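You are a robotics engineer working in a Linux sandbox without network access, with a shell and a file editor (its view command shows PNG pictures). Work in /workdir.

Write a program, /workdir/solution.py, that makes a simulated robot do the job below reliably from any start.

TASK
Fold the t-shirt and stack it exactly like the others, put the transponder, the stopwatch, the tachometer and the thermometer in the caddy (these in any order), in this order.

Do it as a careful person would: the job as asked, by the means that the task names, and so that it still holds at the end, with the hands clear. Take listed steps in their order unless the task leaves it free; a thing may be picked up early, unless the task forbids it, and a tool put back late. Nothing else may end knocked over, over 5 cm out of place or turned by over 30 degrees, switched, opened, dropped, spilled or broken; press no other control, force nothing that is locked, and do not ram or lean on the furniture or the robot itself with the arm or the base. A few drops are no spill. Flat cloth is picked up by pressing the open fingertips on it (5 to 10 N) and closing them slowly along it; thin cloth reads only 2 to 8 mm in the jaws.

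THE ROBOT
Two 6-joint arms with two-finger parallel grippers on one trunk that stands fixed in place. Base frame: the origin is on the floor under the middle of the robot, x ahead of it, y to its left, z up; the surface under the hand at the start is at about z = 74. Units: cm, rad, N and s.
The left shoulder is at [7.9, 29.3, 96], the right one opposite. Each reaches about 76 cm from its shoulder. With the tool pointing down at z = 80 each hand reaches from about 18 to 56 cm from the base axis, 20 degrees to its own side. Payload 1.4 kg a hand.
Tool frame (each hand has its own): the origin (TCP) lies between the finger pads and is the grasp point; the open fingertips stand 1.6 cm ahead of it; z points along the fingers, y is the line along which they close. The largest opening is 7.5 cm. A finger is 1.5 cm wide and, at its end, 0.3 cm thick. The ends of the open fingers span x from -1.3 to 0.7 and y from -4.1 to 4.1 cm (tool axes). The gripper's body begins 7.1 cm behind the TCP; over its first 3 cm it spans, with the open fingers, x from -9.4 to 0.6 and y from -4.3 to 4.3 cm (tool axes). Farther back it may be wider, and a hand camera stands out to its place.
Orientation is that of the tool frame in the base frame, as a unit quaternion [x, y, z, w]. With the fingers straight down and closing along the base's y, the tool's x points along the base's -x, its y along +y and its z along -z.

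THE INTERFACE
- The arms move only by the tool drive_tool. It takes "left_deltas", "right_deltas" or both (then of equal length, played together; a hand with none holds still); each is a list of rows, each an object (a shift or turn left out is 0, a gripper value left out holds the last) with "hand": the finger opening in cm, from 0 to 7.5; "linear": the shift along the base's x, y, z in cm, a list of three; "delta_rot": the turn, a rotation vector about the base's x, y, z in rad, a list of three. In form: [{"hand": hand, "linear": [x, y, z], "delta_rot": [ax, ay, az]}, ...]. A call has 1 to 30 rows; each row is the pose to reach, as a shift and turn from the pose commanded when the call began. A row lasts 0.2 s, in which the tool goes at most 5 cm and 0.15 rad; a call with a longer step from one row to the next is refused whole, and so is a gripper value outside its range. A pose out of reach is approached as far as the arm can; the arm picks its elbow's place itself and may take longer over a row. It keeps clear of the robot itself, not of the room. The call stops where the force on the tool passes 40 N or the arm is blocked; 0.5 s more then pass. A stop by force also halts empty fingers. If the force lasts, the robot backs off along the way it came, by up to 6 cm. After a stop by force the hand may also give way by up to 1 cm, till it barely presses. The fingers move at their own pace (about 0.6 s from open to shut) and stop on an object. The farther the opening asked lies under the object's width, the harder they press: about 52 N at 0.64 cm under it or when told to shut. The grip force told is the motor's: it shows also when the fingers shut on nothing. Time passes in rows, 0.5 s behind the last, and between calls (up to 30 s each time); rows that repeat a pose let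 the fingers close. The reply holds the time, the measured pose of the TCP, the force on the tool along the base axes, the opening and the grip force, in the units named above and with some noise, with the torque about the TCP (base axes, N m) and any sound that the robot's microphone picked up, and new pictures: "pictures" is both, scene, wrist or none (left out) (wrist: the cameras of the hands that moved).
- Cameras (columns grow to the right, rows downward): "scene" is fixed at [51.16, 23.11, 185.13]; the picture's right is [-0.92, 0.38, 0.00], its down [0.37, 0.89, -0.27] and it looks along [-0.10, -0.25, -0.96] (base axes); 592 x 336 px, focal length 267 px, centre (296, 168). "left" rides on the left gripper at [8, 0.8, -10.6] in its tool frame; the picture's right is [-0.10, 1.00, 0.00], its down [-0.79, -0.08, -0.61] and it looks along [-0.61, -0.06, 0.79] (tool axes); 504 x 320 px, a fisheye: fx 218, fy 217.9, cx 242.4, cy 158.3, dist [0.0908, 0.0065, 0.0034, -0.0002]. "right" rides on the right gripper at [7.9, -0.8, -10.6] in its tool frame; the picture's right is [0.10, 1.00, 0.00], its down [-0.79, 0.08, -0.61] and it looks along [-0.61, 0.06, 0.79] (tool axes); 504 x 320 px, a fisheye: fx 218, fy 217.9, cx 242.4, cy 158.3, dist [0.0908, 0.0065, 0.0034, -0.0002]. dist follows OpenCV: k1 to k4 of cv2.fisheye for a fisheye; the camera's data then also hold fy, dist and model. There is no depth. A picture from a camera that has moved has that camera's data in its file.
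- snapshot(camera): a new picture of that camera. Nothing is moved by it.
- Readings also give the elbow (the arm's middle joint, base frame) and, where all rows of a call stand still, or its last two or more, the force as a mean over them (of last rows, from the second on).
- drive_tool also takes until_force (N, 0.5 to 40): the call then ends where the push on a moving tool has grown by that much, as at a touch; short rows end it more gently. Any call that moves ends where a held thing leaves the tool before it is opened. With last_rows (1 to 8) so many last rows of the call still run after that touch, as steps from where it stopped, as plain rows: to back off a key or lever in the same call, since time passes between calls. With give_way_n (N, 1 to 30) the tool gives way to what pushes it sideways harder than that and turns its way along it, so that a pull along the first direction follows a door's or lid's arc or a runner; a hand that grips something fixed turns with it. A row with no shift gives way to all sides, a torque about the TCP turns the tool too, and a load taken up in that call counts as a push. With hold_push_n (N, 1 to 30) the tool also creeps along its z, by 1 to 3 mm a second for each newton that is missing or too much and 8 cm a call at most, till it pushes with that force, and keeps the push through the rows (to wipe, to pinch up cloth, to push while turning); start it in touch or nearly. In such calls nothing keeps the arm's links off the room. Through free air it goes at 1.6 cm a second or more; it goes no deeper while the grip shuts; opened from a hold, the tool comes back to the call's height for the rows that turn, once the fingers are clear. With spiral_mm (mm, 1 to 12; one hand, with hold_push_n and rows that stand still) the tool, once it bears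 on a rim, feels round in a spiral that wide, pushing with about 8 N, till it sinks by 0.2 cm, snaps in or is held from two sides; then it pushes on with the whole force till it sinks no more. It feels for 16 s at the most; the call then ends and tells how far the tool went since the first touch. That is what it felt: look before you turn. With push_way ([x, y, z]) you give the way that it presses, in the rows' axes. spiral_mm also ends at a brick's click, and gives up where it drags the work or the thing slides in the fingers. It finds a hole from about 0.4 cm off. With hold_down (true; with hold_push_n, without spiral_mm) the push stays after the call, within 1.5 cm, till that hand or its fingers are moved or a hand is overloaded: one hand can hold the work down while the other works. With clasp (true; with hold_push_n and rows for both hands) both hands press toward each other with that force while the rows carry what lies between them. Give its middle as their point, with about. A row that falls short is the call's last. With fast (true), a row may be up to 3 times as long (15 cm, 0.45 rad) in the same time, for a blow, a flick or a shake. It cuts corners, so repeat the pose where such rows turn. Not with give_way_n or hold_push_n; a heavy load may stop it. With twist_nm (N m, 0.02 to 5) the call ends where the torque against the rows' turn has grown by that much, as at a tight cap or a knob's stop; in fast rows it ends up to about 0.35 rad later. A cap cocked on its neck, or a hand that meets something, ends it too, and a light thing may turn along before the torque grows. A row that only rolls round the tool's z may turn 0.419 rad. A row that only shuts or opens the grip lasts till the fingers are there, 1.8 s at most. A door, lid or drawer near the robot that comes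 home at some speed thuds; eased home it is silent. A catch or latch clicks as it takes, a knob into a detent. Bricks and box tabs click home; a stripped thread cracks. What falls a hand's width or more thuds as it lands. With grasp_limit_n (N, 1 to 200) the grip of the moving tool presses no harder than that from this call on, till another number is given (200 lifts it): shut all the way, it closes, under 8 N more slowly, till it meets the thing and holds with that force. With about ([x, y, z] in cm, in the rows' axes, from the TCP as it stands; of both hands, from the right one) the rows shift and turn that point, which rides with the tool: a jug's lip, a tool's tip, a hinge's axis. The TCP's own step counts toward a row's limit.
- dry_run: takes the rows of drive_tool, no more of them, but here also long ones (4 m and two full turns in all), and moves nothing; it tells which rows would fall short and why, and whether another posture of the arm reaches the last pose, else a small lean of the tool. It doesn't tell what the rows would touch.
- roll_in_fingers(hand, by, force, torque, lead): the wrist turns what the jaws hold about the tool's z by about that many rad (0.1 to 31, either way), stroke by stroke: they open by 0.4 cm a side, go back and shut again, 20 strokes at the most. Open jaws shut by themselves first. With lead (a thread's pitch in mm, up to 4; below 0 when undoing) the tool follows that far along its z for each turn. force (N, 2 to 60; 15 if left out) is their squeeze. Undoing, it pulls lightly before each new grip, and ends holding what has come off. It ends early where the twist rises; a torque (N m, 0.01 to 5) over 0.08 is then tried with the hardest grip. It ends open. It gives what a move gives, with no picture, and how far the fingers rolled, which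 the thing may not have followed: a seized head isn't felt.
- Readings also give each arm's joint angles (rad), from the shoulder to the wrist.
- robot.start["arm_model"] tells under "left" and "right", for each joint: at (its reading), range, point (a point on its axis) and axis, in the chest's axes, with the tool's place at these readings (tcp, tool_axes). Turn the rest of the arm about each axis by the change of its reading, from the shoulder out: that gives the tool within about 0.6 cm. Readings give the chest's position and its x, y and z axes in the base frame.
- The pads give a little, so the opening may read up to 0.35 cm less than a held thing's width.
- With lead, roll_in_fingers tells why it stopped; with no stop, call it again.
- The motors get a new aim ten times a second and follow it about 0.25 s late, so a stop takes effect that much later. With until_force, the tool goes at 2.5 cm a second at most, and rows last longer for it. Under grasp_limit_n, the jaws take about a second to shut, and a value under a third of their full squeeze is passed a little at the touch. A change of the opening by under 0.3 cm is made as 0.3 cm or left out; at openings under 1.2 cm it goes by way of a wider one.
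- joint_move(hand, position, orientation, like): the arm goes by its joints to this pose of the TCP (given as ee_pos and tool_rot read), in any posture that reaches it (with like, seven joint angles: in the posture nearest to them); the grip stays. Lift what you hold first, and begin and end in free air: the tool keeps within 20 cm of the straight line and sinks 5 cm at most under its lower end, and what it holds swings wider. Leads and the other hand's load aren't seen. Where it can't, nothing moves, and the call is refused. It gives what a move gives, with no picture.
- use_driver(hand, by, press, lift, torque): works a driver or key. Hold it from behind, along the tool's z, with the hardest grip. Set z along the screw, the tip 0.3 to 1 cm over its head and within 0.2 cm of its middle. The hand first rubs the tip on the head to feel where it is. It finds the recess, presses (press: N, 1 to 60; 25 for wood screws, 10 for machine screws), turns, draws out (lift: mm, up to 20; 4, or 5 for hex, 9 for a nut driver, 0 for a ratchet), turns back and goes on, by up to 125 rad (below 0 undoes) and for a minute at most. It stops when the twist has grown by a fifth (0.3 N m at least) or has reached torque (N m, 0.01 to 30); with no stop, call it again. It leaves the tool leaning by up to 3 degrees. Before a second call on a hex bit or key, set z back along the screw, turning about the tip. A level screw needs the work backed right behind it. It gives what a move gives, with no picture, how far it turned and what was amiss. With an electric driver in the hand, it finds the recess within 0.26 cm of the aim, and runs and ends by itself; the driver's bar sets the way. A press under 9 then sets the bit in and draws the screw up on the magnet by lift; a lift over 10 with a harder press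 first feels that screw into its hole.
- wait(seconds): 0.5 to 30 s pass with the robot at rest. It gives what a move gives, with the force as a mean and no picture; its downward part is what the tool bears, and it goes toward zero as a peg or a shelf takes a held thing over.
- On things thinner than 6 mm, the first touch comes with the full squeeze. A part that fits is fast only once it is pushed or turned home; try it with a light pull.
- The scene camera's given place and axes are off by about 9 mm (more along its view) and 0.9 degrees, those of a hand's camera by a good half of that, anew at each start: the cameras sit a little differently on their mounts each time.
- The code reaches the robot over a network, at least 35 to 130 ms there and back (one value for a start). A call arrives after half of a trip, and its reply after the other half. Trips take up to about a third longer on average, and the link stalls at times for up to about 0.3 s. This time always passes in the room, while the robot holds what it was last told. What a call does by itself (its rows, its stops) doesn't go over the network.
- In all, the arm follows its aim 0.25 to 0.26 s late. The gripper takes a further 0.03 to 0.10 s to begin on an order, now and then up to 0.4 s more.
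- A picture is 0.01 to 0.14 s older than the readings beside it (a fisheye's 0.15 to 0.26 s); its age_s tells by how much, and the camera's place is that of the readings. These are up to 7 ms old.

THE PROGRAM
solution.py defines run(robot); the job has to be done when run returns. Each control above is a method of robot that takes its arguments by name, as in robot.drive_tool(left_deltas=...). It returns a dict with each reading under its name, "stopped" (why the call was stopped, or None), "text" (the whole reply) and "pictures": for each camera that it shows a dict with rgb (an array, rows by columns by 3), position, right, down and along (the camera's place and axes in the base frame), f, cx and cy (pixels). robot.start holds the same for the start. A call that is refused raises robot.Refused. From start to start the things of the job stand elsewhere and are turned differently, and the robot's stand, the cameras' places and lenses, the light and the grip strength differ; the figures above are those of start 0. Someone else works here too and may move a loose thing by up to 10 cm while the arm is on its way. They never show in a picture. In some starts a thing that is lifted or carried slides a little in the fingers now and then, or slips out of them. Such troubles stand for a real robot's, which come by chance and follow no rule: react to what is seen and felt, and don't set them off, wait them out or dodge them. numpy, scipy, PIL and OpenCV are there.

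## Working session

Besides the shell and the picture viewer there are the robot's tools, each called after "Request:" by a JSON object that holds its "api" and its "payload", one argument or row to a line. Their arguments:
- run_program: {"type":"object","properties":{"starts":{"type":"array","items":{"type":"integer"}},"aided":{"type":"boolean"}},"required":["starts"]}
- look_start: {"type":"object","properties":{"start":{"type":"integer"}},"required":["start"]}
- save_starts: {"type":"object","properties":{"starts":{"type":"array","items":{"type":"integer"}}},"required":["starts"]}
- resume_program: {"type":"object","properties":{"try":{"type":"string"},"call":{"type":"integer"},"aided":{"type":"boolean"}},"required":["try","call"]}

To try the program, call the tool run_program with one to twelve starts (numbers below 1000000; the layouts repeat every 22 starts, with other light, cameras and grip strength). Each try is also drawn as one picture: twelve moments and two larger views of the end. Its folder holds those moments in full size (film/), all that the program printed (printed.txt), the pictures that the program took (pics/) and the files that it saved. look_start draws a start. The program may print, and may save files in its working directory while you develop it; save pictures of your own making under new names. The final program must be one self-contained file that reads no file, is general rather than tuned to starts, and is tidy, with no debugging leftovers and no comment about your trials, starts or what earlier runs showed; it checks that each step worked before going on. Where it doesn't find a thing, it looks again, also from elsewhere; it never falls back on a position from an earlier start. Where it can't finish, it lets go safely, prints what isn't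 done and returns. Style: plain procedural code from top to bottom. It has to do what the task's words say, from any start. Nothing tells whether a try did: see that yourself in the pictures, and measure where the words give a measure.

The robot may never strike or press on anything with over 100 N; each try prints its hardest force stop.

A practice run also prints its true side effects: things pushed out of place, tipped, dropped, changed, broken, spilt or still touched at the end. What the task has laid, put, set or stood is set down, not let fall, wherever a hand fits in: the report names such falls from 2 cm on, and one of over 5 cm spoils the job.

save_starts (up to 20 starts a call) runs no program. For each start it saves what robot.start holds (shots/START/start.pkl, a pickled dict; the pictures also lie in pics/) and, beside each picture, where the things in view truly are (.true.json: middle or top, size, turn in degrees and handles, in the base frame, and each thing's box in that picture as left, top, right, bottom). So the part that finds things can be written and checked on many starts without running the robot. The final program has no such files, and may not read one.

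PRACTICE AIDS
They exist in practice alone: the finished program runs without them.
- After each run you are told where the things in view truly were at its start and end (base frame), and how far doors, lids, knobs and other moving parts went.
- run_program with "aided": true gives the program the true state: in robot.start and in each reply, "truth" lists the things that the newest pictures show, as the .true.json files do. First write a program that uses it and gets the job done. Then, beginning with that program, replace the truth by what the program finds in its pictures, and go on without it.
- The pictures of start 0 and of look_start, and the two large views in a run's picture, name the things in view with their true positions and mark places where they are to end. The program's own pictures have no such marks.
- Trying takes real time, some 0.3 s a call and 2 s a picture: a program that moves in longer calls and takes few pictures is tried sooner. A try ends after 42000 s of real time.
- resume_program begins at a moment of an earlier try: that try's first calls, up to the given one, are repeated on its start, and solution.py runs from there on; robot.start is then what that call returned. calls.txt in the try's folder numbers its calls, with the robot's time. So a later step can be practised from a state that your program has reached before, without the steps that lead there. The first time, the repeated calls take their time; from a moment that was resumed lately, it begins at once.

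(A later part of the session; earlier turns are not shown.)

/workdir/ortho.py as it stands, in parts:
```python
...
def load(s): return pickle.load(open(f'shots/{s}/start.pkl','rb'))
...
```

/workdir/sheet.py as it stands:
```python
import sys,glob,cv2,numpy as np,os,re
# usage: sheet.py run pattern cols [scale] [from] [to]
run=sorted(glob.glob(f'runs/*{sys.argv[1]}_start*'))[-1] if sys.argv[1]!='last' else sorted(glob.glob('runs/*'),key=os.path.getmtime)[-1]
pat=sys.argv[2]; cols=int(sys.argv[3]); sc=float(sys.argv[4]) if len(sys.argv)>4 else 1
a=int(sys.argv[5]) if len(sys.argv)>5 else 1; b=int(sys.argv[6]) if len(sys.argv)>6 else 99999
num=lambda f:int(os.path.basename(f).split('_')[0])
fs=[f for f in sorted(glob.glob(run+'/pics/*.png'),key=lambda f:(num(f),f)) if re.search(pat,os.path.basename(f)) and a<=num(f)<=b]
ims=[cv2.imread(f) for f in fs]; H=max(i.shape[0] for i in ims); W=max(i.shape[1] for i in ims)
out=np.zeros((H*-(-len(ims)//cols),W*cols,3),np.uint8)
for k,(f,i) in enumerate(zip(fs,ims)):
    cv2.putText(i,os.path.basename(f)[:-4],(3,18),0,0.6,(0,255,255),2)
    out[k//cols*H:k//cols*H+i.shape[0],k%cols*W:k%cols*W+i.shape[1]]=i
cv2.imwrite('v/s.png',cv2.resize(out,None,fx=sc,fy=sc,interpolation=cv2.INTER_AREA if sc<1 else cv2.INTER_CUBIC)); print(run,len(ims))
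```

```bash
cd /workdir; python3 sheet.py last . 3; cat $(ls -dt runs/* | head -1)/printed.txt
```

```text
runs/004_start0 17
t 1.6 real 5 None []
     left aim [ 22.  27. 100.] at [22.06, 26.93, 100.01] F [2.3, -1.3, 2.1] gap 7.5 0.1
     right aim [44. -0. 94.] at [43.51, -0.26, 94.29] F [-2.1, -1.5, 0.4] gap 7.5 0.0
t 2.8 real 16 None []
     right aim [44.  0. 81.] at [43.75, -0.08, 81.34] F [0.9, 0.2, 1.3] gap 7.5 0.0
t 5.2 real 68 None []
     right aim [44.  0. 81.] at [43.94, 0.14, 81.27] F [-2.3, -0.9, 0.1] gap 0.87 48.4
t 6.9 real 109 None []
     right aim [ 44.   0. 100.] at [43.93, -0.34, 99.38] F [-7.0, -4.8, -3.4] gap 0.87 48.3
t 8.9 real 153 None []
     right aim [ 44.   0. 130.] at [44.21, 0.01, 128.74] F [-0.9, -0.6, -2.3] gap 0.87 47.5
{'name': 'orange club t-shirt', 'centre': [46.9, 2.3, 120.4], 'corners': [[54.6, 5.2, 112.3], [43.4, 9.0, 111.8], [41.0, -0.3, 109.6], [50.7, -4.9, 107.4]], 'top_z': 133.9, 'own_corners': [[42.9, -1.4, 100.0], [48.7, 1.3, 107.0], [43.8, 9.0, 118.9], [54.0, 4.7, 111.5]], 'lies_open': 0.1, 'neck': [44.7, 4.4, 129.3]}
t 11.4 real 213 None []
     left aim [ 25.  27. 100.] at [25.02, 27.01, 100.02] F [1.2, 0.3, 0.9] gap 7.5 0.1
TRUTH [[42.3, -1.8, 100.1], [48.3, 1.2, 107.1], [43.7, 8.9, 119.0], [53.8, 4.5, 111.6]] [44.6, 4.5, 129.5] 0.1
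t 15.2 real 304 None []
     right aim [ 50.   0. 120.] at [49.78, -0.13, 119.7] F [4.6, 4.5, 4.4] gap 0.87 48.0
t 18.0 real 381 None []
     right aim [25. -5. 82.] at [25.25, -4.98, 82.21] F [0.7, 0.3, 1.2] gap 0.87 47.3
t 19.2 real 411 None []
     right aim [25. -5. 82.] at [25.0, -4.96, 82.12] F [0.2, -0.8, 0.3] gap 7.47 0.1
t 21.4 real 458 None []
     left aim [ 30.  15. 100.] at [30.03, 15.09, 99.9] F [-3.5, 2.9, -2.2] gap 7.5 0.0
     right aim [ 30. -15. 100.] at [29.75, -14.95, 99.86] F [-2.1, -2.3, -2.9] gap 7.47 0.1
{'name': 'orange club t-shirt', 'centre': [29.3, -4.8, 77.5], 'corners': [[43.5, 0.1, 74.8], [29.3, 5.0, 78.6], [19.0, -7.4, 77.8], [32.9, -14.1, 75.1]], 'top_z': 84.5, 'own_corners': [[33.0, -6.5, 74.1], [35.1, -5.6, 74.2], [29.8, 0.1, 74.4], [42.1, 0.4, 75.1]], 'lies_open': 0.18, 'neck': [25.2, -1.2, 77.9]}
```

View /workdir/v/s.png

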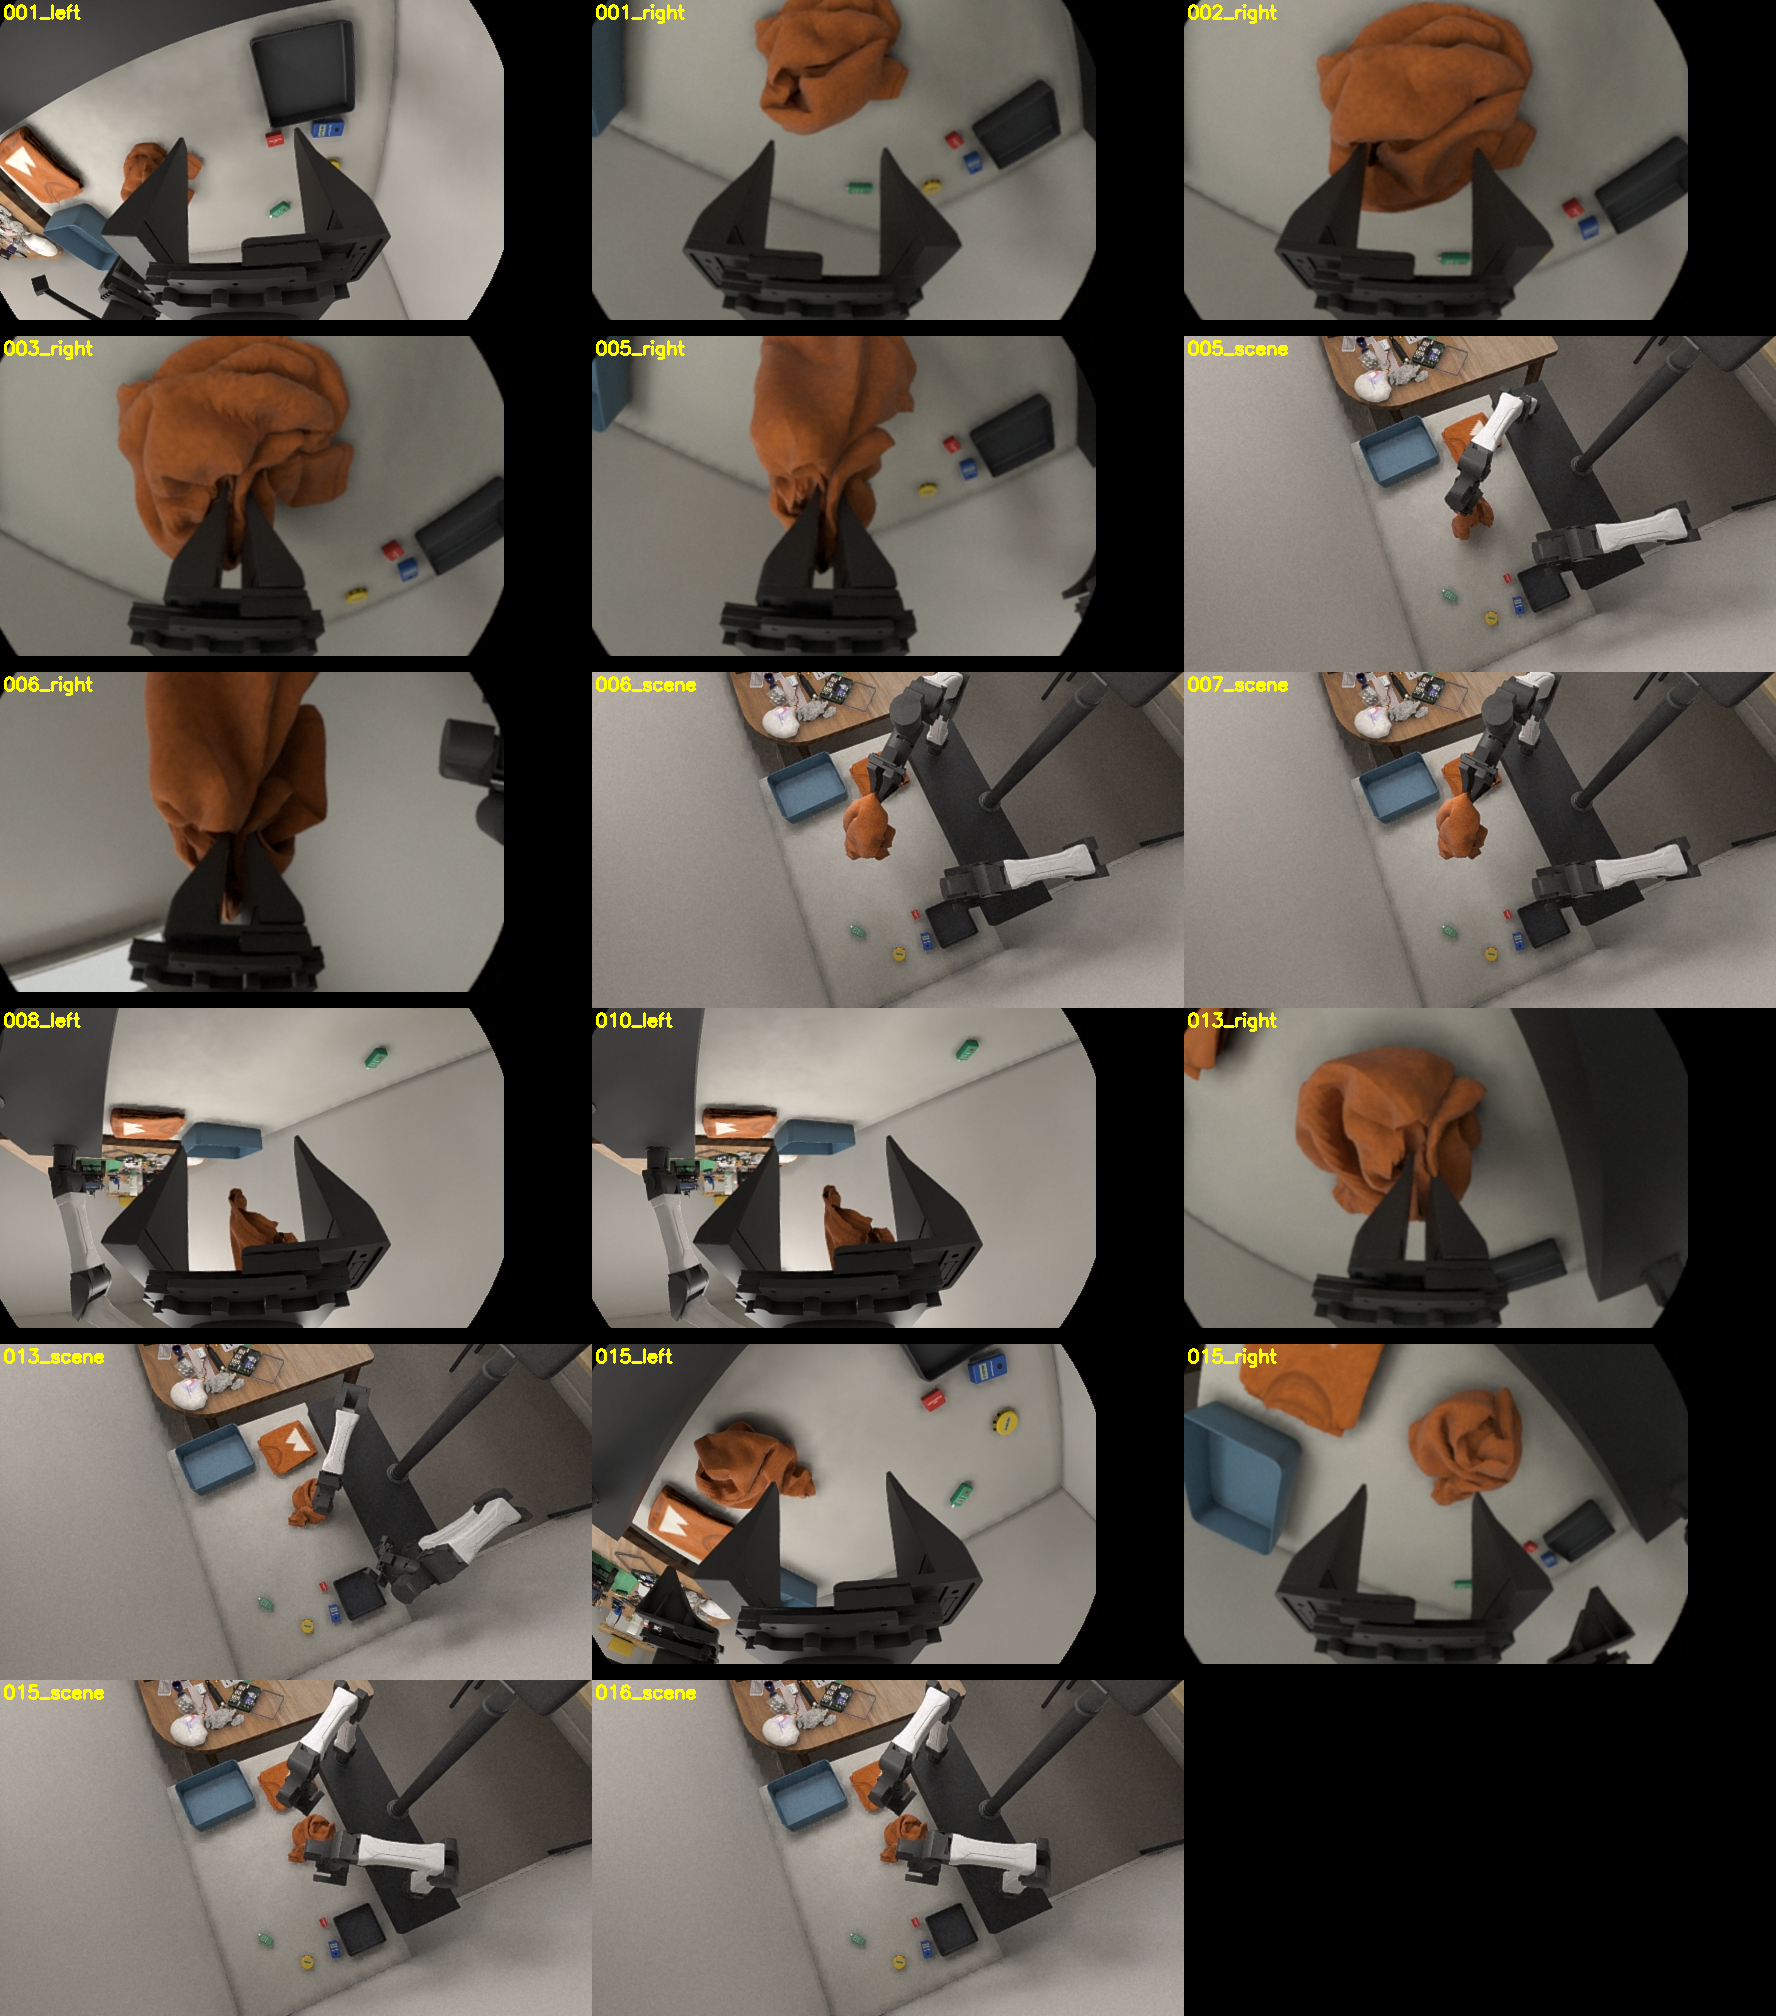

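Request:
{"api": "run_program", "payload": {
  "starts": [1,2,3,4,5,6],
  "aided": true
}}

```text
start 1: the program ran to its end; ended at 15 s after 7 calls; force stops 0; side effects: none; picture: runs/005_start1/film.png
truly, at the start (base frame, cm): orange club t-shirt middle [42.1, -4.5, 77.5], its own corners (two of the hem, then the upper outer ends) [[50.2, -5.0, 74.2], [42.6, -6.8, 74.1], [40.4, 5.3, 74.1], [48.2, -11.8, 74.3]], the middle of its top edge [33.0, 0.8, 74.1], 17% lying open; transponder middle [51.3, 25.2, 74.8], turned -5.0 degrees; race caddy top [28.2, 31.7, 74.4], turned -90.0 degrees; stopwatch middle [44.9, 30.3, 74.8], turned 82.0 degrees; tachometer middle [53.6, 36.7, 74.9], turned -153.0 degrees; thermometer middle [60.6, 24.1, 74.9], turned 121.0 degrees; caddy middle [28.2, 31.7, 75.7], turned -90.0 degrees; folded club t-shirt middle [28.9, -39.5, 77.1], turned -89.0 degrees; folded club t-shirt middle [28.7, -40.3, 75.0], turned -92.0 degrees
truly, at the end (base frame, cm): orange club t-shirt middle [42.1, -4.5, 77.5], its own corners (two of the hem, then the upper outer ends) [[50.2, -5.0, 74.2], [42.6, -6.8, 74.1], [40.4, 5.3, 74.1], [48.2, -11.8, 74.3]], the middle of its top edge [33.0, 0.8, 74.1], 17% lying open; transponder middle [51.3, 25.2, 74.8], turned -5.0 degrees; race caddy top [28.2, 31.7, 74.4], turned -90.0 degrees; stopwatch middle [44.9, 30.3, 74.8], turned 82.0 degrees; tachometer middle [53.6, 36.7, 74.9], turned -153.0 degrees; thermometer middle [60.6, 24.1, 74.9], turned 121.0 degrees; caddy middle [28.2, 31.7, 75.7], turned -90.0 degrees; folded club t-shirt middle [28.9, -39.5, 77.1], turned -89.0 degrees
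WALL 5598 5663 2

start 2: the program ran to its end; ended at 15 s after 7 calls; force stops 0; side effects: none; picture: runs/005_start2/film.png
truly, at the start (base frame, cm): orange club t-shirt middle [43.9, 2.5, 77.5], its own corners (two of the hem, then the upper outer ends) [[35.8, 2.9, 74.2], [43.4, 4.8, 74.1], [45.6, -7.3, 74.1], [37.8, 9.8, 74.3]], the middle of its top edge [53.0, -2.8, 74.1], 17% lying open; transponder middle [43.2, 30.4, 74.8], turned -109.0 degrees; race caddy top [28.2, 36.7, 74.4], turned -90.0 degrees; stopwatch middle [44.0, 40.7, 74.8], turned -36.0 degrees; tachometer middle [52.8, 39.0, 74.9], turned -1.0 degrees; thermometer middle [61.3, 30.1, 74.9], turned 45.0 degrees; caddy middle [28.2, 36.7, 75.7], turned -90.0 degrees; folded club t-shirt middle [29.7, -37.7, 77.1], turned -92.0 degrees; folded club t-shirt middle [29.4, -38.7, 75.0], turned -94.0 degrees
truly, at the end (base frame, cm): orange club t-shirt middle [43.9, 2.5, 77.5], its own corners (two of the hem, then the upper outer ends) [[35.8, 2.9, 74.2], [43.4, 4.8, 74.1], [45.6, -7.3, 74.1], [37.8, 9.8, 74.3]], the middle of its top edge [53.0, -2.8, 74.1], 17% lying open; transponder middle [43.2, 30.4, 74.8], turned -109.0 degrees; race caddy top [28.2, 36.7, 74.4], turned -90.0 degrees; stopwatch middle [44.0, 40.7, 74.8], turned -36.0 degrees; tachometer middle [52.8, 39.0, 74.9], turned -1.0 degrees; thermometer middle [61.3, 30.1, 74.9], turned 45.0 degrees; caddy middle [28.2, 36.7, 75.7], turned -90.0 degrees; folded club t-shirt middle [29.7, -37.7, 77.1], turned -92.0 degrees; folded club t-shirt middle [29.4, -38.7, 75.0], turned -94.0 degrees
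WALL 5597 5655 2

start 3: the program ran to its end; ended at 15 s after 7 calls; force stops 0; side effects: none; picture: runs/005_start3/film.png
truly, at the start (base frame, cm): orange club t-shirt middle [44.0, 5.3, 77.7], its own corners (two of the hem, then the upper outer ends) [[45.2, -1.5, 74.2], [42.2, 2.9, 74.2], [43.0, 16.3, 74.1], [50.3, 3.9, 74.5]], the middle of its top edge [44.7, 8.7, 79.8], 16% lying open; transponder middle [44.0, 33.5, 74.8], turned -105.0 degrees; race caddy top [28.2, 41.7, 74.4], turned -90.0 degrees; stopwatch middle [55.4, 50.1, 74.8], turned -87.0 degrees; tachometer middle [51.2, 43.2, 74.9], turned 72.0 degrees; thermometer middle [59.4, 32.2, 74.9], turned -13.0 degrees; caddy middle [28.2, 41.7, 75.7], turned -90.0 degrees; folded club t-shirt middle [30.1, -32.8, 77.1], turned -89.0 degrees; folded club t-shirt middle [29.9, -33.6, 75.0], turned -91.0 degrees
truly, at the end (base frame, cm): orange club t-shirt middle [44.0, 5.3, 77.7], its own corners (two of the hem, then the upper outer ends) [[45.2, -1.5, 74.2], [42.2, 2.9, 74.2], [43.0, 16.3, 74.1], [50.3, 3.9, 74.5]], the middle of its top edge [44.7, 8.7, 79.8], 16% lying open; transponder middle [44.0, 33.5, 74.8], turned -105.0 degrees; race caddy top [28.2, 41.7, 74.4], turned -90.0 degrees; stopwatch middle [55.4, 50.1, 74.8], turned -87.0 degrees; tachometer middle [51.2, 43.2, 74.9], turned 72.0 degrees; thermometer middle [59.4, 32.2, 74.9], turned -13.0 degrees; folded club t-shirt middle [30.1, -32.8, 77.1], turned -89.0 degrees; folded club t-shirt middle [29.9, -33.6, 75.0], turned -91.0 degrees; caddy middle [28.2, 41.7, 75.7], turned -90.0 degrees; washing basket middle [62.1, -28.3, 78.2], turned -10.0 degrees
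truly, parts that move: bit case lid turns from 0 (shut) to 180 (open) degrees: 180 at the start, 180 to 180 on the way, 180 at the end
WALL 5599 5659 2

start 4: the program ran to its end; ended at 14 s after 7 calls; force stops 0; side effects: none; picture: runs/005_start4/film.png
truly, at the start (base frame, cm): orange club t-shirt middle [44.0, -4.7, 77.7], its own corners (two of the hem, then the upper outer ends) [[45.2, -11.5, 74.2], [42.2, -7.1, 74.2], [43.0, 6.3, 74.1], [50.3, -6.1, 74.5]], the middle of its top edge [44.7, -1.3, 79.8], 16% lying open; transponder middle [64.3, 21.9, 74.8], turned -147.0 degrees; race caddy top [28.2, 31.7, 74.4], turned -90.0 degrees; stopwatch middle [55.1, 39.6, 74.8], turned -80.0 degrees; tachometer middle [42.2, 31.2, 74.9], turned -6.0 degrees; thermometer middle [48.8, 25.7, 74.9], turned -32.0 degrees; caddy middle [28.2, 31.7, 75.7], turned -90.0 degrees; folded club t-shirt middle [30.1, -42.8, 77.1], turned -89.0 degrees; folded club t-shirt middle [29.9, -43.6, 75.0], turned -91.0 degrees
truly, at the end (base frame, cm): orange club t-shirt middle [44.0, -4.7, 77.7], its own corners (two of the hem, then the upper outer ends) [[45.2, -11.5, 74.2], [42.2, -7.1, 74.2], [43.0, 6.3, 74.1], [50.3, -6.1, 74.5]], the middle of its top edge [44.7, -1.3, 79.8], 16% lying open; transponder middle [64.3, 21.9, 74.8], turned -147.0 degrees; race caddy top [28.2, 31.7, 74.4], turned -90.0 degrees; stopwatch middle [55.1, 39.6, 74.8], turned -80.0 degrees; tachometer middle [42.2, 31.2, 74.9], turned -6.0 degrees; thermometer middle [48.8, 25.7, 74.9], turned -32.0 degrees; caddy middle [28.2, 31.7, 75.7], turned -90.0 degrees; folded club t-shirt middle [30.1, -42.8, 77.1], turned -89.0 degrees; folded club t-shirt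 middle [29.9, -43.6, 75.0], turned -91.0 degrees
WALL 5599 5657 2

start 5: the program ran to its end; ended at 15 s after 7 calls; force stops 0; side effects: none; picture: runs/005_start5/film.png
truly, at the start (base frame, cm): orange club t-shirt middle [47.0, 7.7, 77.7], its own corners (two of the hem, then the upper outer ends) [[45.8, 14.5, 74.2], [48.8, 10.0, 74.2], [48.0, -3.3, 74.1], [40.7, 9.1, 74.5]], the middle of its top edge [46.3, 4.3, 79.8], 17% lying open; transponder middle [46.2, 33.2, 74.8], turned -71.0 degrees; race caddy top [33.2, 41.7, 74.4], turned -90.0 degrees; stopwatch middle [59.9, 41.8, 74.8], turned 97.0 degrees; tachometer middle [47.4, 55.3, 74.9], turned 98.0 degrees; thermometer middle [57.7, 32.3, 74.9], turned -62.0 degrees; caddy middle [33.2, 41.7, 75.7], turned -90.0 degrees; folded club t-shirt middle [37.8, -32.0, 77.1], turned -87.0 degrees; folded club t-shirt middle [37.7, -32.6, 75.0], turned -90.0 degrees
truly, at the end (base frame, cm): orange club t-shirt middle [47.0, 7.7, 77.7], its own corners (two of the hem, then the upper outer ends) [[45.8, 14.5, 74.2], [48.8, 10.0, 74.2], [48.0, -3.3, 74.1], [40.7, 9.1, 74.5]], the middle of its top edge [46.3, 4.3, 79.8], 17% lying open; transponder middle [46.2, 33.2, 74.8], turned -71.0 degrees; race caddy top [33.2, 41.7, 74.4], turned -90.0 degrees; stopwatch middle [59.9, 41.8, 74.8], turned 97.0 degrees; tachometer middle [47.4, 55.3, 74.9], turned 98.0 degrees; thermometer middle [57.7, 32.3, 74.9], turned -62.0 degrees; folded club t-shirt middle [37.8, -32.0, 77.1], turned -87.0 degrees; folded club t-shirt middle [37.7, -32.6, 75.0], turned -90.0 degrees; caddy middle [33.2, 41.7, 75.7], turned -90.0 degrees
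truly, parts that move: bit case lid turns from 0 (shut) to 180 (open) degrees: 180 at the start, 180 to 180 on the way, 180 at the end
WALL 5599 5661 2

start 6: the program ran to its end; ended at 14 s after 7 calls; force stops 0; side effects: none; picture: runs/005_start6/film.png
truly, at the start (base frame, cm): orange club t-shirt middle [44.0, 0.3, 77.7], its own corners (two of the hem, then the upper outer ends) [[45.2, -6.5, 74.2], [42.2, -2.1, 74.2], [43.0, 11.3, 74.1], [50.3, -1.1, 74.5]], the middle of its top edge [44.7, 3.7, 79.8], 16% lying open; transponder middle [43.4, 28.9, 74.8], turned 20.0 degrees; race caddy top [28.2, 36.7, 74.4], turned -90.0 degrees; stopwatch middle [53.9, 34.3, 74.8], turned 107.0 degrees; tachometer middle [62.2, 32.8, 74.9], turned -78.0 degrees; thermometer middle [51.7, 26.2, 74.9], turned 130.0 degrees; caddy middle [28.2, 36.7, 75.7], turned -90.0 degrees; folded club t-shirt middle [32.0, -37.2, 77.1], turned -94.0 degrees; folded club t-shirt middle [31.7, -38.4, 75.0], turned -96.0 degrees
truly, at the end (base frame, cm): orange club t-shirt middle [44.0, 0.3, 77.7], its own corners (two of the hem, then the upper outer ends) [[45.2, -6.5, 74.2], [42.2, -2.1, 74.2], [43.0, 11.3, 74.1], [50.3, -1.1, 74.5]], the middle of its top edge [44.7, 3.7, 79.8], 16% lying open; transponder middle [43.4, 28.9, 74.8], turned 20.0 degrees; race caddy top [28.2, 36.7, 74.4], turned -90.0 degrees; stopwatch middle [53.9, 34.3, 74.8], turned 107.0 degrees; tachometer middle [62.2, 32.8, 74.9], turned -78.0 degrees; thermometer middle [51.7, 26.2, 74.9], turned 130.0 degrees; folded club t-shirt middle [32.0, -37.2, 77.1], turned -94.0 degrees; caddy middle [28.2, 36.7, 75.7], turned -90.0 degrees; folded club t-shirt middle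 [31.7, -38.4, 75.0], turned -96.0 degrees
WALL 5599 5661 2
```

```bash
cd /workdir; grep WALL runs/*/printed.txt; cat /tmp/load.txt | head -30; ls runs/*start1
```

```text
runs/005_start1/printed.txt:WALL 5598 5663 2
runs/005_start2/printed.txt:WALL 5597 5655 2
runs/005_start3/printed.txt:WALL 5599 5659 2
runs/005_start4/printed.txt:WALL 5599 5657 2
runs/005_start5/printed.txt:WALL 5599 5661 2
runs/005_start6/printed.txt:WALL 5599 5661 2
0.00 0.00 0.00 1/127 1674
0.00 0.00 0.00 3/127 1676
0.00 0.00 0.00 1/127 1678
0.00 0.00 0.00 1/127 1680
0.00 0.00 0.00 1/127 1682
0.07 0.02 0.00 2/127 1684
0.06 0.02 0.00 1/128 1687
0.05 0.01 0.00 2/128 1689
0.36 0.08 0.02 1/153 1740
0.31 0.08 0.02 2/153 1742
0.26 0.07 0.02 1/153 1744
0.22 0.07 0.02 2/153 1746
0.26 0.09 0.03 4/153 1748
0.22 0.08 0.02 1/153 1750
0.18 0.08 0.02 2/144 1752
0.16 0.08 0.02 2/138 1757
0.13 0.07 0.02 1/130 1828
calls.txt
film
film.png
log.pkl
pics
printed.txt
solution.py
```

```bash
cd /workdir; cat > src/c_cam.py <<'E'
# ---------------------------------------------------------------- cameras


def camera_axes(picture):
    return np.column_stack([picture["right"], picture["down"], picture["along"]])


def fisheye_radius(picture, angle):
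    k, s = picture["dist"], angle * angle
    return angle * (1 + s * (k[0] + s * (k[1] + s * (k[2] + s * k[3]))))


def project(picture, points):
    """Pixels (column, row) of points of the base frame."""
    p = (np.asarray(points, float) - picture["position"]) @ camera_axes(picture)
    if "dist" in picture:
        r = np.maximum(np.hypot(p[..., 0], p[..., 1]), 1e-9)
        scale = fisheye_radius(picture, np.arctan2(r, p[..., 2])) / r
    else:
        scale = 1 / np.maximum(p[..., 2], 1e-6)
    focal = np.array([picture["f"], picture.get("fy", picture["f"])])
    return p[..., :2] * scale[..., None] * focal + [picture["cx"], picture["cy"]]


def rays(picture, pixels):
    """Unit directions in the base frame of pixels (column, row)."""
    focal = np.array([picture["f"], picture.get("fy", picture["f"])])
    p = (np.asarray(pixels, float) - [picture["cx"], picture["cy"]]) / focal
    r = np.maximum(np.linalg.norm(p, axis=-1, keepdims=True), 1e-9)
    if "dist" in picture:
        angles = np.linspace(0, 1.7, 400)
        angle = np.interp(r, fisheye_radius(picture, angles), angles)
    else:
        angle = np.arctan(r)
    return np.concatenate([p / r * np.sin(angle), np.cos(angle)], -1) @ camera_axes(picture).T


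def on_level(picture, pixels, z):
    """Where the rays of these pixels meet the level z."""
    d = rays(picture, pixels)
    return picture["position"] + d * ((z - picture["position"][2]) / np.minimum(d[..., 2:], -1e-3))

E
cat > cal1.py <<'E'
exec(open('src/a_arm.py').read()+open('src/c_cam.py').read())
import pickle,json
np.set_printoptions(suppress=True,precision=2,linewidth=150)
HUES={'transponder':(178,5),'stopwatch':(24,7),'tachometer':(110,10),'thermometer':(72,18)}
def blobs(pic,name,guess):
    hsv=cv2.cvtColor(pic['rgb'],cv2.COLOR_RGB2HSV).astype(int); h,w=HUES[name]
    m=(np.abs((hsv[...,0]-h+90)%180-90)<=w)&(hsv[...,1]>(60 if name=='thermometer' else 110))&(hsv[...,2]>40)
    m=ndimage.binary_fill_holes(cv2.morphologyEx(m.astype('u1'),cv2.MORPH_CLOSE,np.ones((3,3))))
    n,l,st,c=cv2.connectedComponentsWithStats(m.astype('u1'))
    k=[i for i in range(1,n) if st[i,4]>15 and np.linalg.norm(c[i]-guess)<40]
    if not k: return None
    i=max(k,key=lambda i:st[i,4]); hull=cv2.convexHull(np.argwhere(l==i)[:,::-1].astype('f4')); M=cv2.moments(hull)
    return np.array([M['m10'],M['m01']])/M['m00']
for s in range(1,7):
    log=pickle.load(open(f'runs/005_start{s}/log.pkl','rb'))
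    T={x['name']:x for x in json.load(open(f'shots/{s}/pics/000_scene.true.json'))['things']}
    print('start',s)
    for i,(tag,r) in enumerate(log):
        for cam in ('scene','left'):
            if cam not in r['pictures'] or (cam=='scene' and i!=7): continue
            pic=r['pictures'][cam]; P=[];U=[]
            for n in HUES:
                p=np.array(T[n]['centre']); u=blobs(pic,n,project(pic,p))
                if u is not None: P.append(p);U.append(u)
            if not P: continue
            P=np.array(P);U=np.array(U)
            print('  ',i,cam,'px',(U-project(pic,P)).round(0).tolist(),'err',(on_level(pic,U,74.9)-P)[:,:2].round(1).tolist())
E
python3 cal1.py; python3 sheet.py 005 . 4 0.8
```

```text
start 1
   0 left px [[2.0, -5.0], [0.0, -7.0], [8.0, -11.0], [6.0, -4.0]] err [[-1.4, 0.5], [-1.8, -0.1], [-3.3, 1.4], [-1.2, 1.4]]
   1 left px [[8.0, -4.0], [4.0, -3.0], [6.0, -6.0]] err [[-1.0, 1.7], [-0.8, 0.7], [-1.6, 1.2]]
   2 left px [[2.0, 2.0], [-1.0, 0.0], [3.0, -3.0], [12.0, 3.0]] err [[0.3, 0.4], [0.0, -0.1], [-0.7, 0.4], [1.0, 2.5]]
   3 left px [[-1.0, 5.0], [-3.0, -0.0], [20.0, -2.0], [4.0, 9.0]] err [[0.6, 0.3], [0.2, -0.3], [-2.1, 2.0], [1.1, 1.2]]
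   4 left px [[2.0, -1.0], [-0.0, -1.0], [1.0, -7.0], [8.0, -2.0]] err [[0.1, 0.3], [-0.1, 0.1], [-0.6, 0.6], [0.8, 1.2]]
   5 left px [[5.0, 2.0], [-0.0, -1.0], [6.0, -7.0]] err [[0.3, 0.6], [-0.1, -0.0], [-1.0, 0.8]]
   7 scene px [[8.0, -6.0], [8.0, -5.0], [13.0, -5.0], [8.0, -4.0]] err [[-2.9, 1.2], [-2.8, 1.2], [-3.6, 2.5], [-2.5, 1.4]]
start 2
   0 left px [[-8.0, -4.0], [-9.0, -8.0], [5.0, -12.0], [-6.0, -4.0]] err [[-1.0, -1.5], [-1.8, -2.1], [-3.1, 0.7], [-1.6, -1.4]]
   1 left px [[-7.0, -4.0], [-8.0, -8.0], [-6.0, -7.0]] err [[-1.1, -1.4], [-1.9, -1.9], [-2.1, -1.5]]
   2 left px [[-8.0, 0.0], [-10.0, -4.0], [-8.0, -3.0], [-7.0, -1.0]] err [[-0.1, -1.4], [-0.7, -2.0], [-0.8, -1.7], [-0.5, -1.4]]
   3 left px [[-6.0, -3.0], [-4.0, -8.0], [4.0, -5.0], [-4.0, -0.0]] err [[0.2, -0.8], [-0.5, -1.5], [-1.0, -0.1], [0.4, -0.6]]
   4 left px [[-6.0, 6.0], [-9.0, 11.0], [-8.0, 5.0], [-8.0, 5.0]] err [[-0.1, -0.9], [0.1, -1.5], [-0.3, -1.1], [-0.3, -1.4]]
   5 left px [[-7.0, 1.0], [-10.0, -8.0], [-3.0, -6.0]] err [[0.0, -0.8], [-1.0, -1.3], [-1.0, -0.5]]
   7 scene px [[1.0, 1.0], [0.0, 1.0], [1.0, 3.0], [1.0, 1.0]] err [[0.2, -0.5], [0.1, -0.6], [0.1, -1.4], [0.4, -0.6]]
start 3
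   0 left px [[5.0, 9.0], [3.0, 14.0], [7.0, 10.0], [-0.0, 8.0]] err [[2.1, 1.1], [4.8, 2.1], [2.9, 2.1], [2.9, 0.1]]
   1 left px [[6.0, 11.0], [3.0, 15.0], [4.0, 14.0], [2.0, 9.0]] err [[2.6, 1.2], [5.3, 2.2], [4.2, 1.6], [3.2, 0.5]]
   2 left px [[10.0, 12.0], [7.0, 16.0], [8.0, 15.0], [3.0, 9.0]] err [[2.2, 1.9], [4.1, 2.8], [3.4, 2.3], [2.5, 0.8]]
   3 left px [[8.0, 11.0], [6.0, 9.0], [6.0, 9.0], [6.0, 4.0]] err [[0.4, 1.7], [0.9, 2.7], [0.8, 2.1], [0.1, 1.2]]
   4 left px [[13.0, 7.0], [16.0, 26.0], [16.0, 19.0], [-2.0, 14.0]] err [[1.6, 0.4], [4.4, 0.2], [3.2, 0.1], [1.7, -1.6]]
   5 left px [[10.0, 8.0], [8.0, 11.0], [8.0, 10.0], [9.0, 4.0]] err [[1.0, 1.1], [2.2, 2.2], [1.7, 1.5], [1.1, 1.3]]
   7 scene px [[0.0, -4.0], [1.0, -4.0], [-3.0, -2.0], [-0.0, -5.0]] err [[-1.1, -1.0], [-1.1, -0.9], [0.1, -1.3], [-1.1, -1.3]]
start 4
   0 left px [[-3.0, 6.0], [-1.0, 4.0], [-4.0, 3.0]] err [[2.1, -1.0], [0.7, -0.2], [0.7, -0.9]]
   1 left px [[-2.0, 4.0], [-3.0, 3.0]] err [[1.0, -0.5], [0.5, -0.5]]
   2 left px [[-2.0, 9.0], [-1.0, 11.0], [-4.0, 9.0]] err [[2.0, -0.2], [1.9, -0.2], [1.7, -0.8]]
   3 left px [[1.0, 8.0], [-4.0, 2.0], [-3.0, 1.0]] err [[1.4, 0.7], [0.4, -0.2], [0.4, -0.2]]
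   4 left px [[2.0, 4.0], [7.0, 3.0], [8.0, -3.0], [1.0, 0.0]] err [[1.0, -0.5], [0.9, 0.5], [0.5, 0.8], [0.1, 0.0]]
   5 left px [[5.0, -2.0], [2.0, -0.0], [-0.0, 0.0]] err [[-0.3, 0.7], [0.0, 0.2], [0.0, -0.1]]
   7 scene px [[2.0, 4.0], [2.0, 4.0], [2.0, 5.0], [0.0, 6.0]] err [[0.9, -1.6], [1.1, -1.8], [1.2, -2.5], [0.6, -2.7]]
start 5
   0 left px [[5.0, -3.0], [7.0, -1.0], [3.0, -5.0]] err [[-0.7, 0.9], [-0.1, 1.7], [-1.6, 0.7]]
   1 left px [[6.0, -3.0], [4.0, -1.0], [7.0, -1.0], [3.0, -5.0]] err [[-0.7, 1.1], [-0.5, 1.0], [-0.1, 1.8], [-1.5, 0.7]]
   2 left px [[8.0, -3.0], [6.0, -1.0], [8.0, -1.0], [5.0, -5.0]] err [[-0.6, 1.3], [-0.3, 1.2], [-0.3, 2.0], [-1.2, 0.9]]
   3 left px [[8.0, -2.0], [9.0, -2.0], [9.0, -6.0]] err [[-0.9, 0.6], [-1.4, 0.9], [-1.8, 0.5]]
   4 left px [[4.0, -3.0], [3.0, 5.0], [-3.0, -1.0]] err [[0.1, 0.6], [0.8, -0.1], [-0.5, -0.2]]
   5 left px [[6.0, -3.0], [5.0, -1.0], [9.0, -2.0], [4.0, -7.0]] err [[-0.4, 0.7], [-0.2, 0.8], [-0.3, 1.6], [-1.2, 0.5]]
   7 scene px [[-6.0, -0.0], [-8.0, 0.0], [-8.0, 1.0], [-8.0, -2.0]] err [[-0.2, -1.7], [-0.1, -1.9], [-0.1, -2.2], [-0.6, -1.8]]
start 6
   0 left px [[6.0, -20.0], [10.0, -23.0], [-1.0, -23.0], [6.0, -20.0]] err [[-3.9, 1.0], [-5.6, 1.5], [-7.2, -0.6], [-4.6, 1.3]]
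   1 left px [[5.0, -20.0], [4.0, -20.0], [3.0, -24.0], [5.0, -20.0]] err [[-4.2, 0.9], [-5.5, 0.6], [-7.9, 0.3], [-5.0, 1.3]]
   2 left px [[4.0, -20.0], [4.0, -20.0], [2.0, -25.0], [4.0, -19.0]] err [[-3.4, 0.7], [-4.2, 0.5], [-6.5, 0.1], [-3.8, 1.0]]
   3 left px [[9.0, -13.0], [10.0, -15.0], [14.0, -21.0], [10.0, -11.0]] err [[-1.9, -0.3], [-2.9, -0.5], [-5.0, -0.6], [-2.1, 0.2]]
   4 left px [[-11.0, -13.0], [-9.0, -14.0], [-14.0, -16.0], [-8.0, -14.0]] err [[-2.0, 0.5], [-2.4, 0.4], [-3.8, 0.2], [-2.2, 1.0]]
   5 left px [[-3.0, -16.0], [2.0, -18.0], [0.0, -25.0], [2.0, -15.0]] err [[-1.8, -0.1], [-2.8, 0.2], [-5.2, 0.1], [-2.1, 0.7]]
   7 scene px [[2.0, -3.0], [2.0, -2.0], [2.0, -2.0], [2.0, -1.0]] err [[-1.0, 0.1], [-0.8, 0.2], [-0.8, 0.2], [-0.6, 0.3]]
runs/005_start6 13
```

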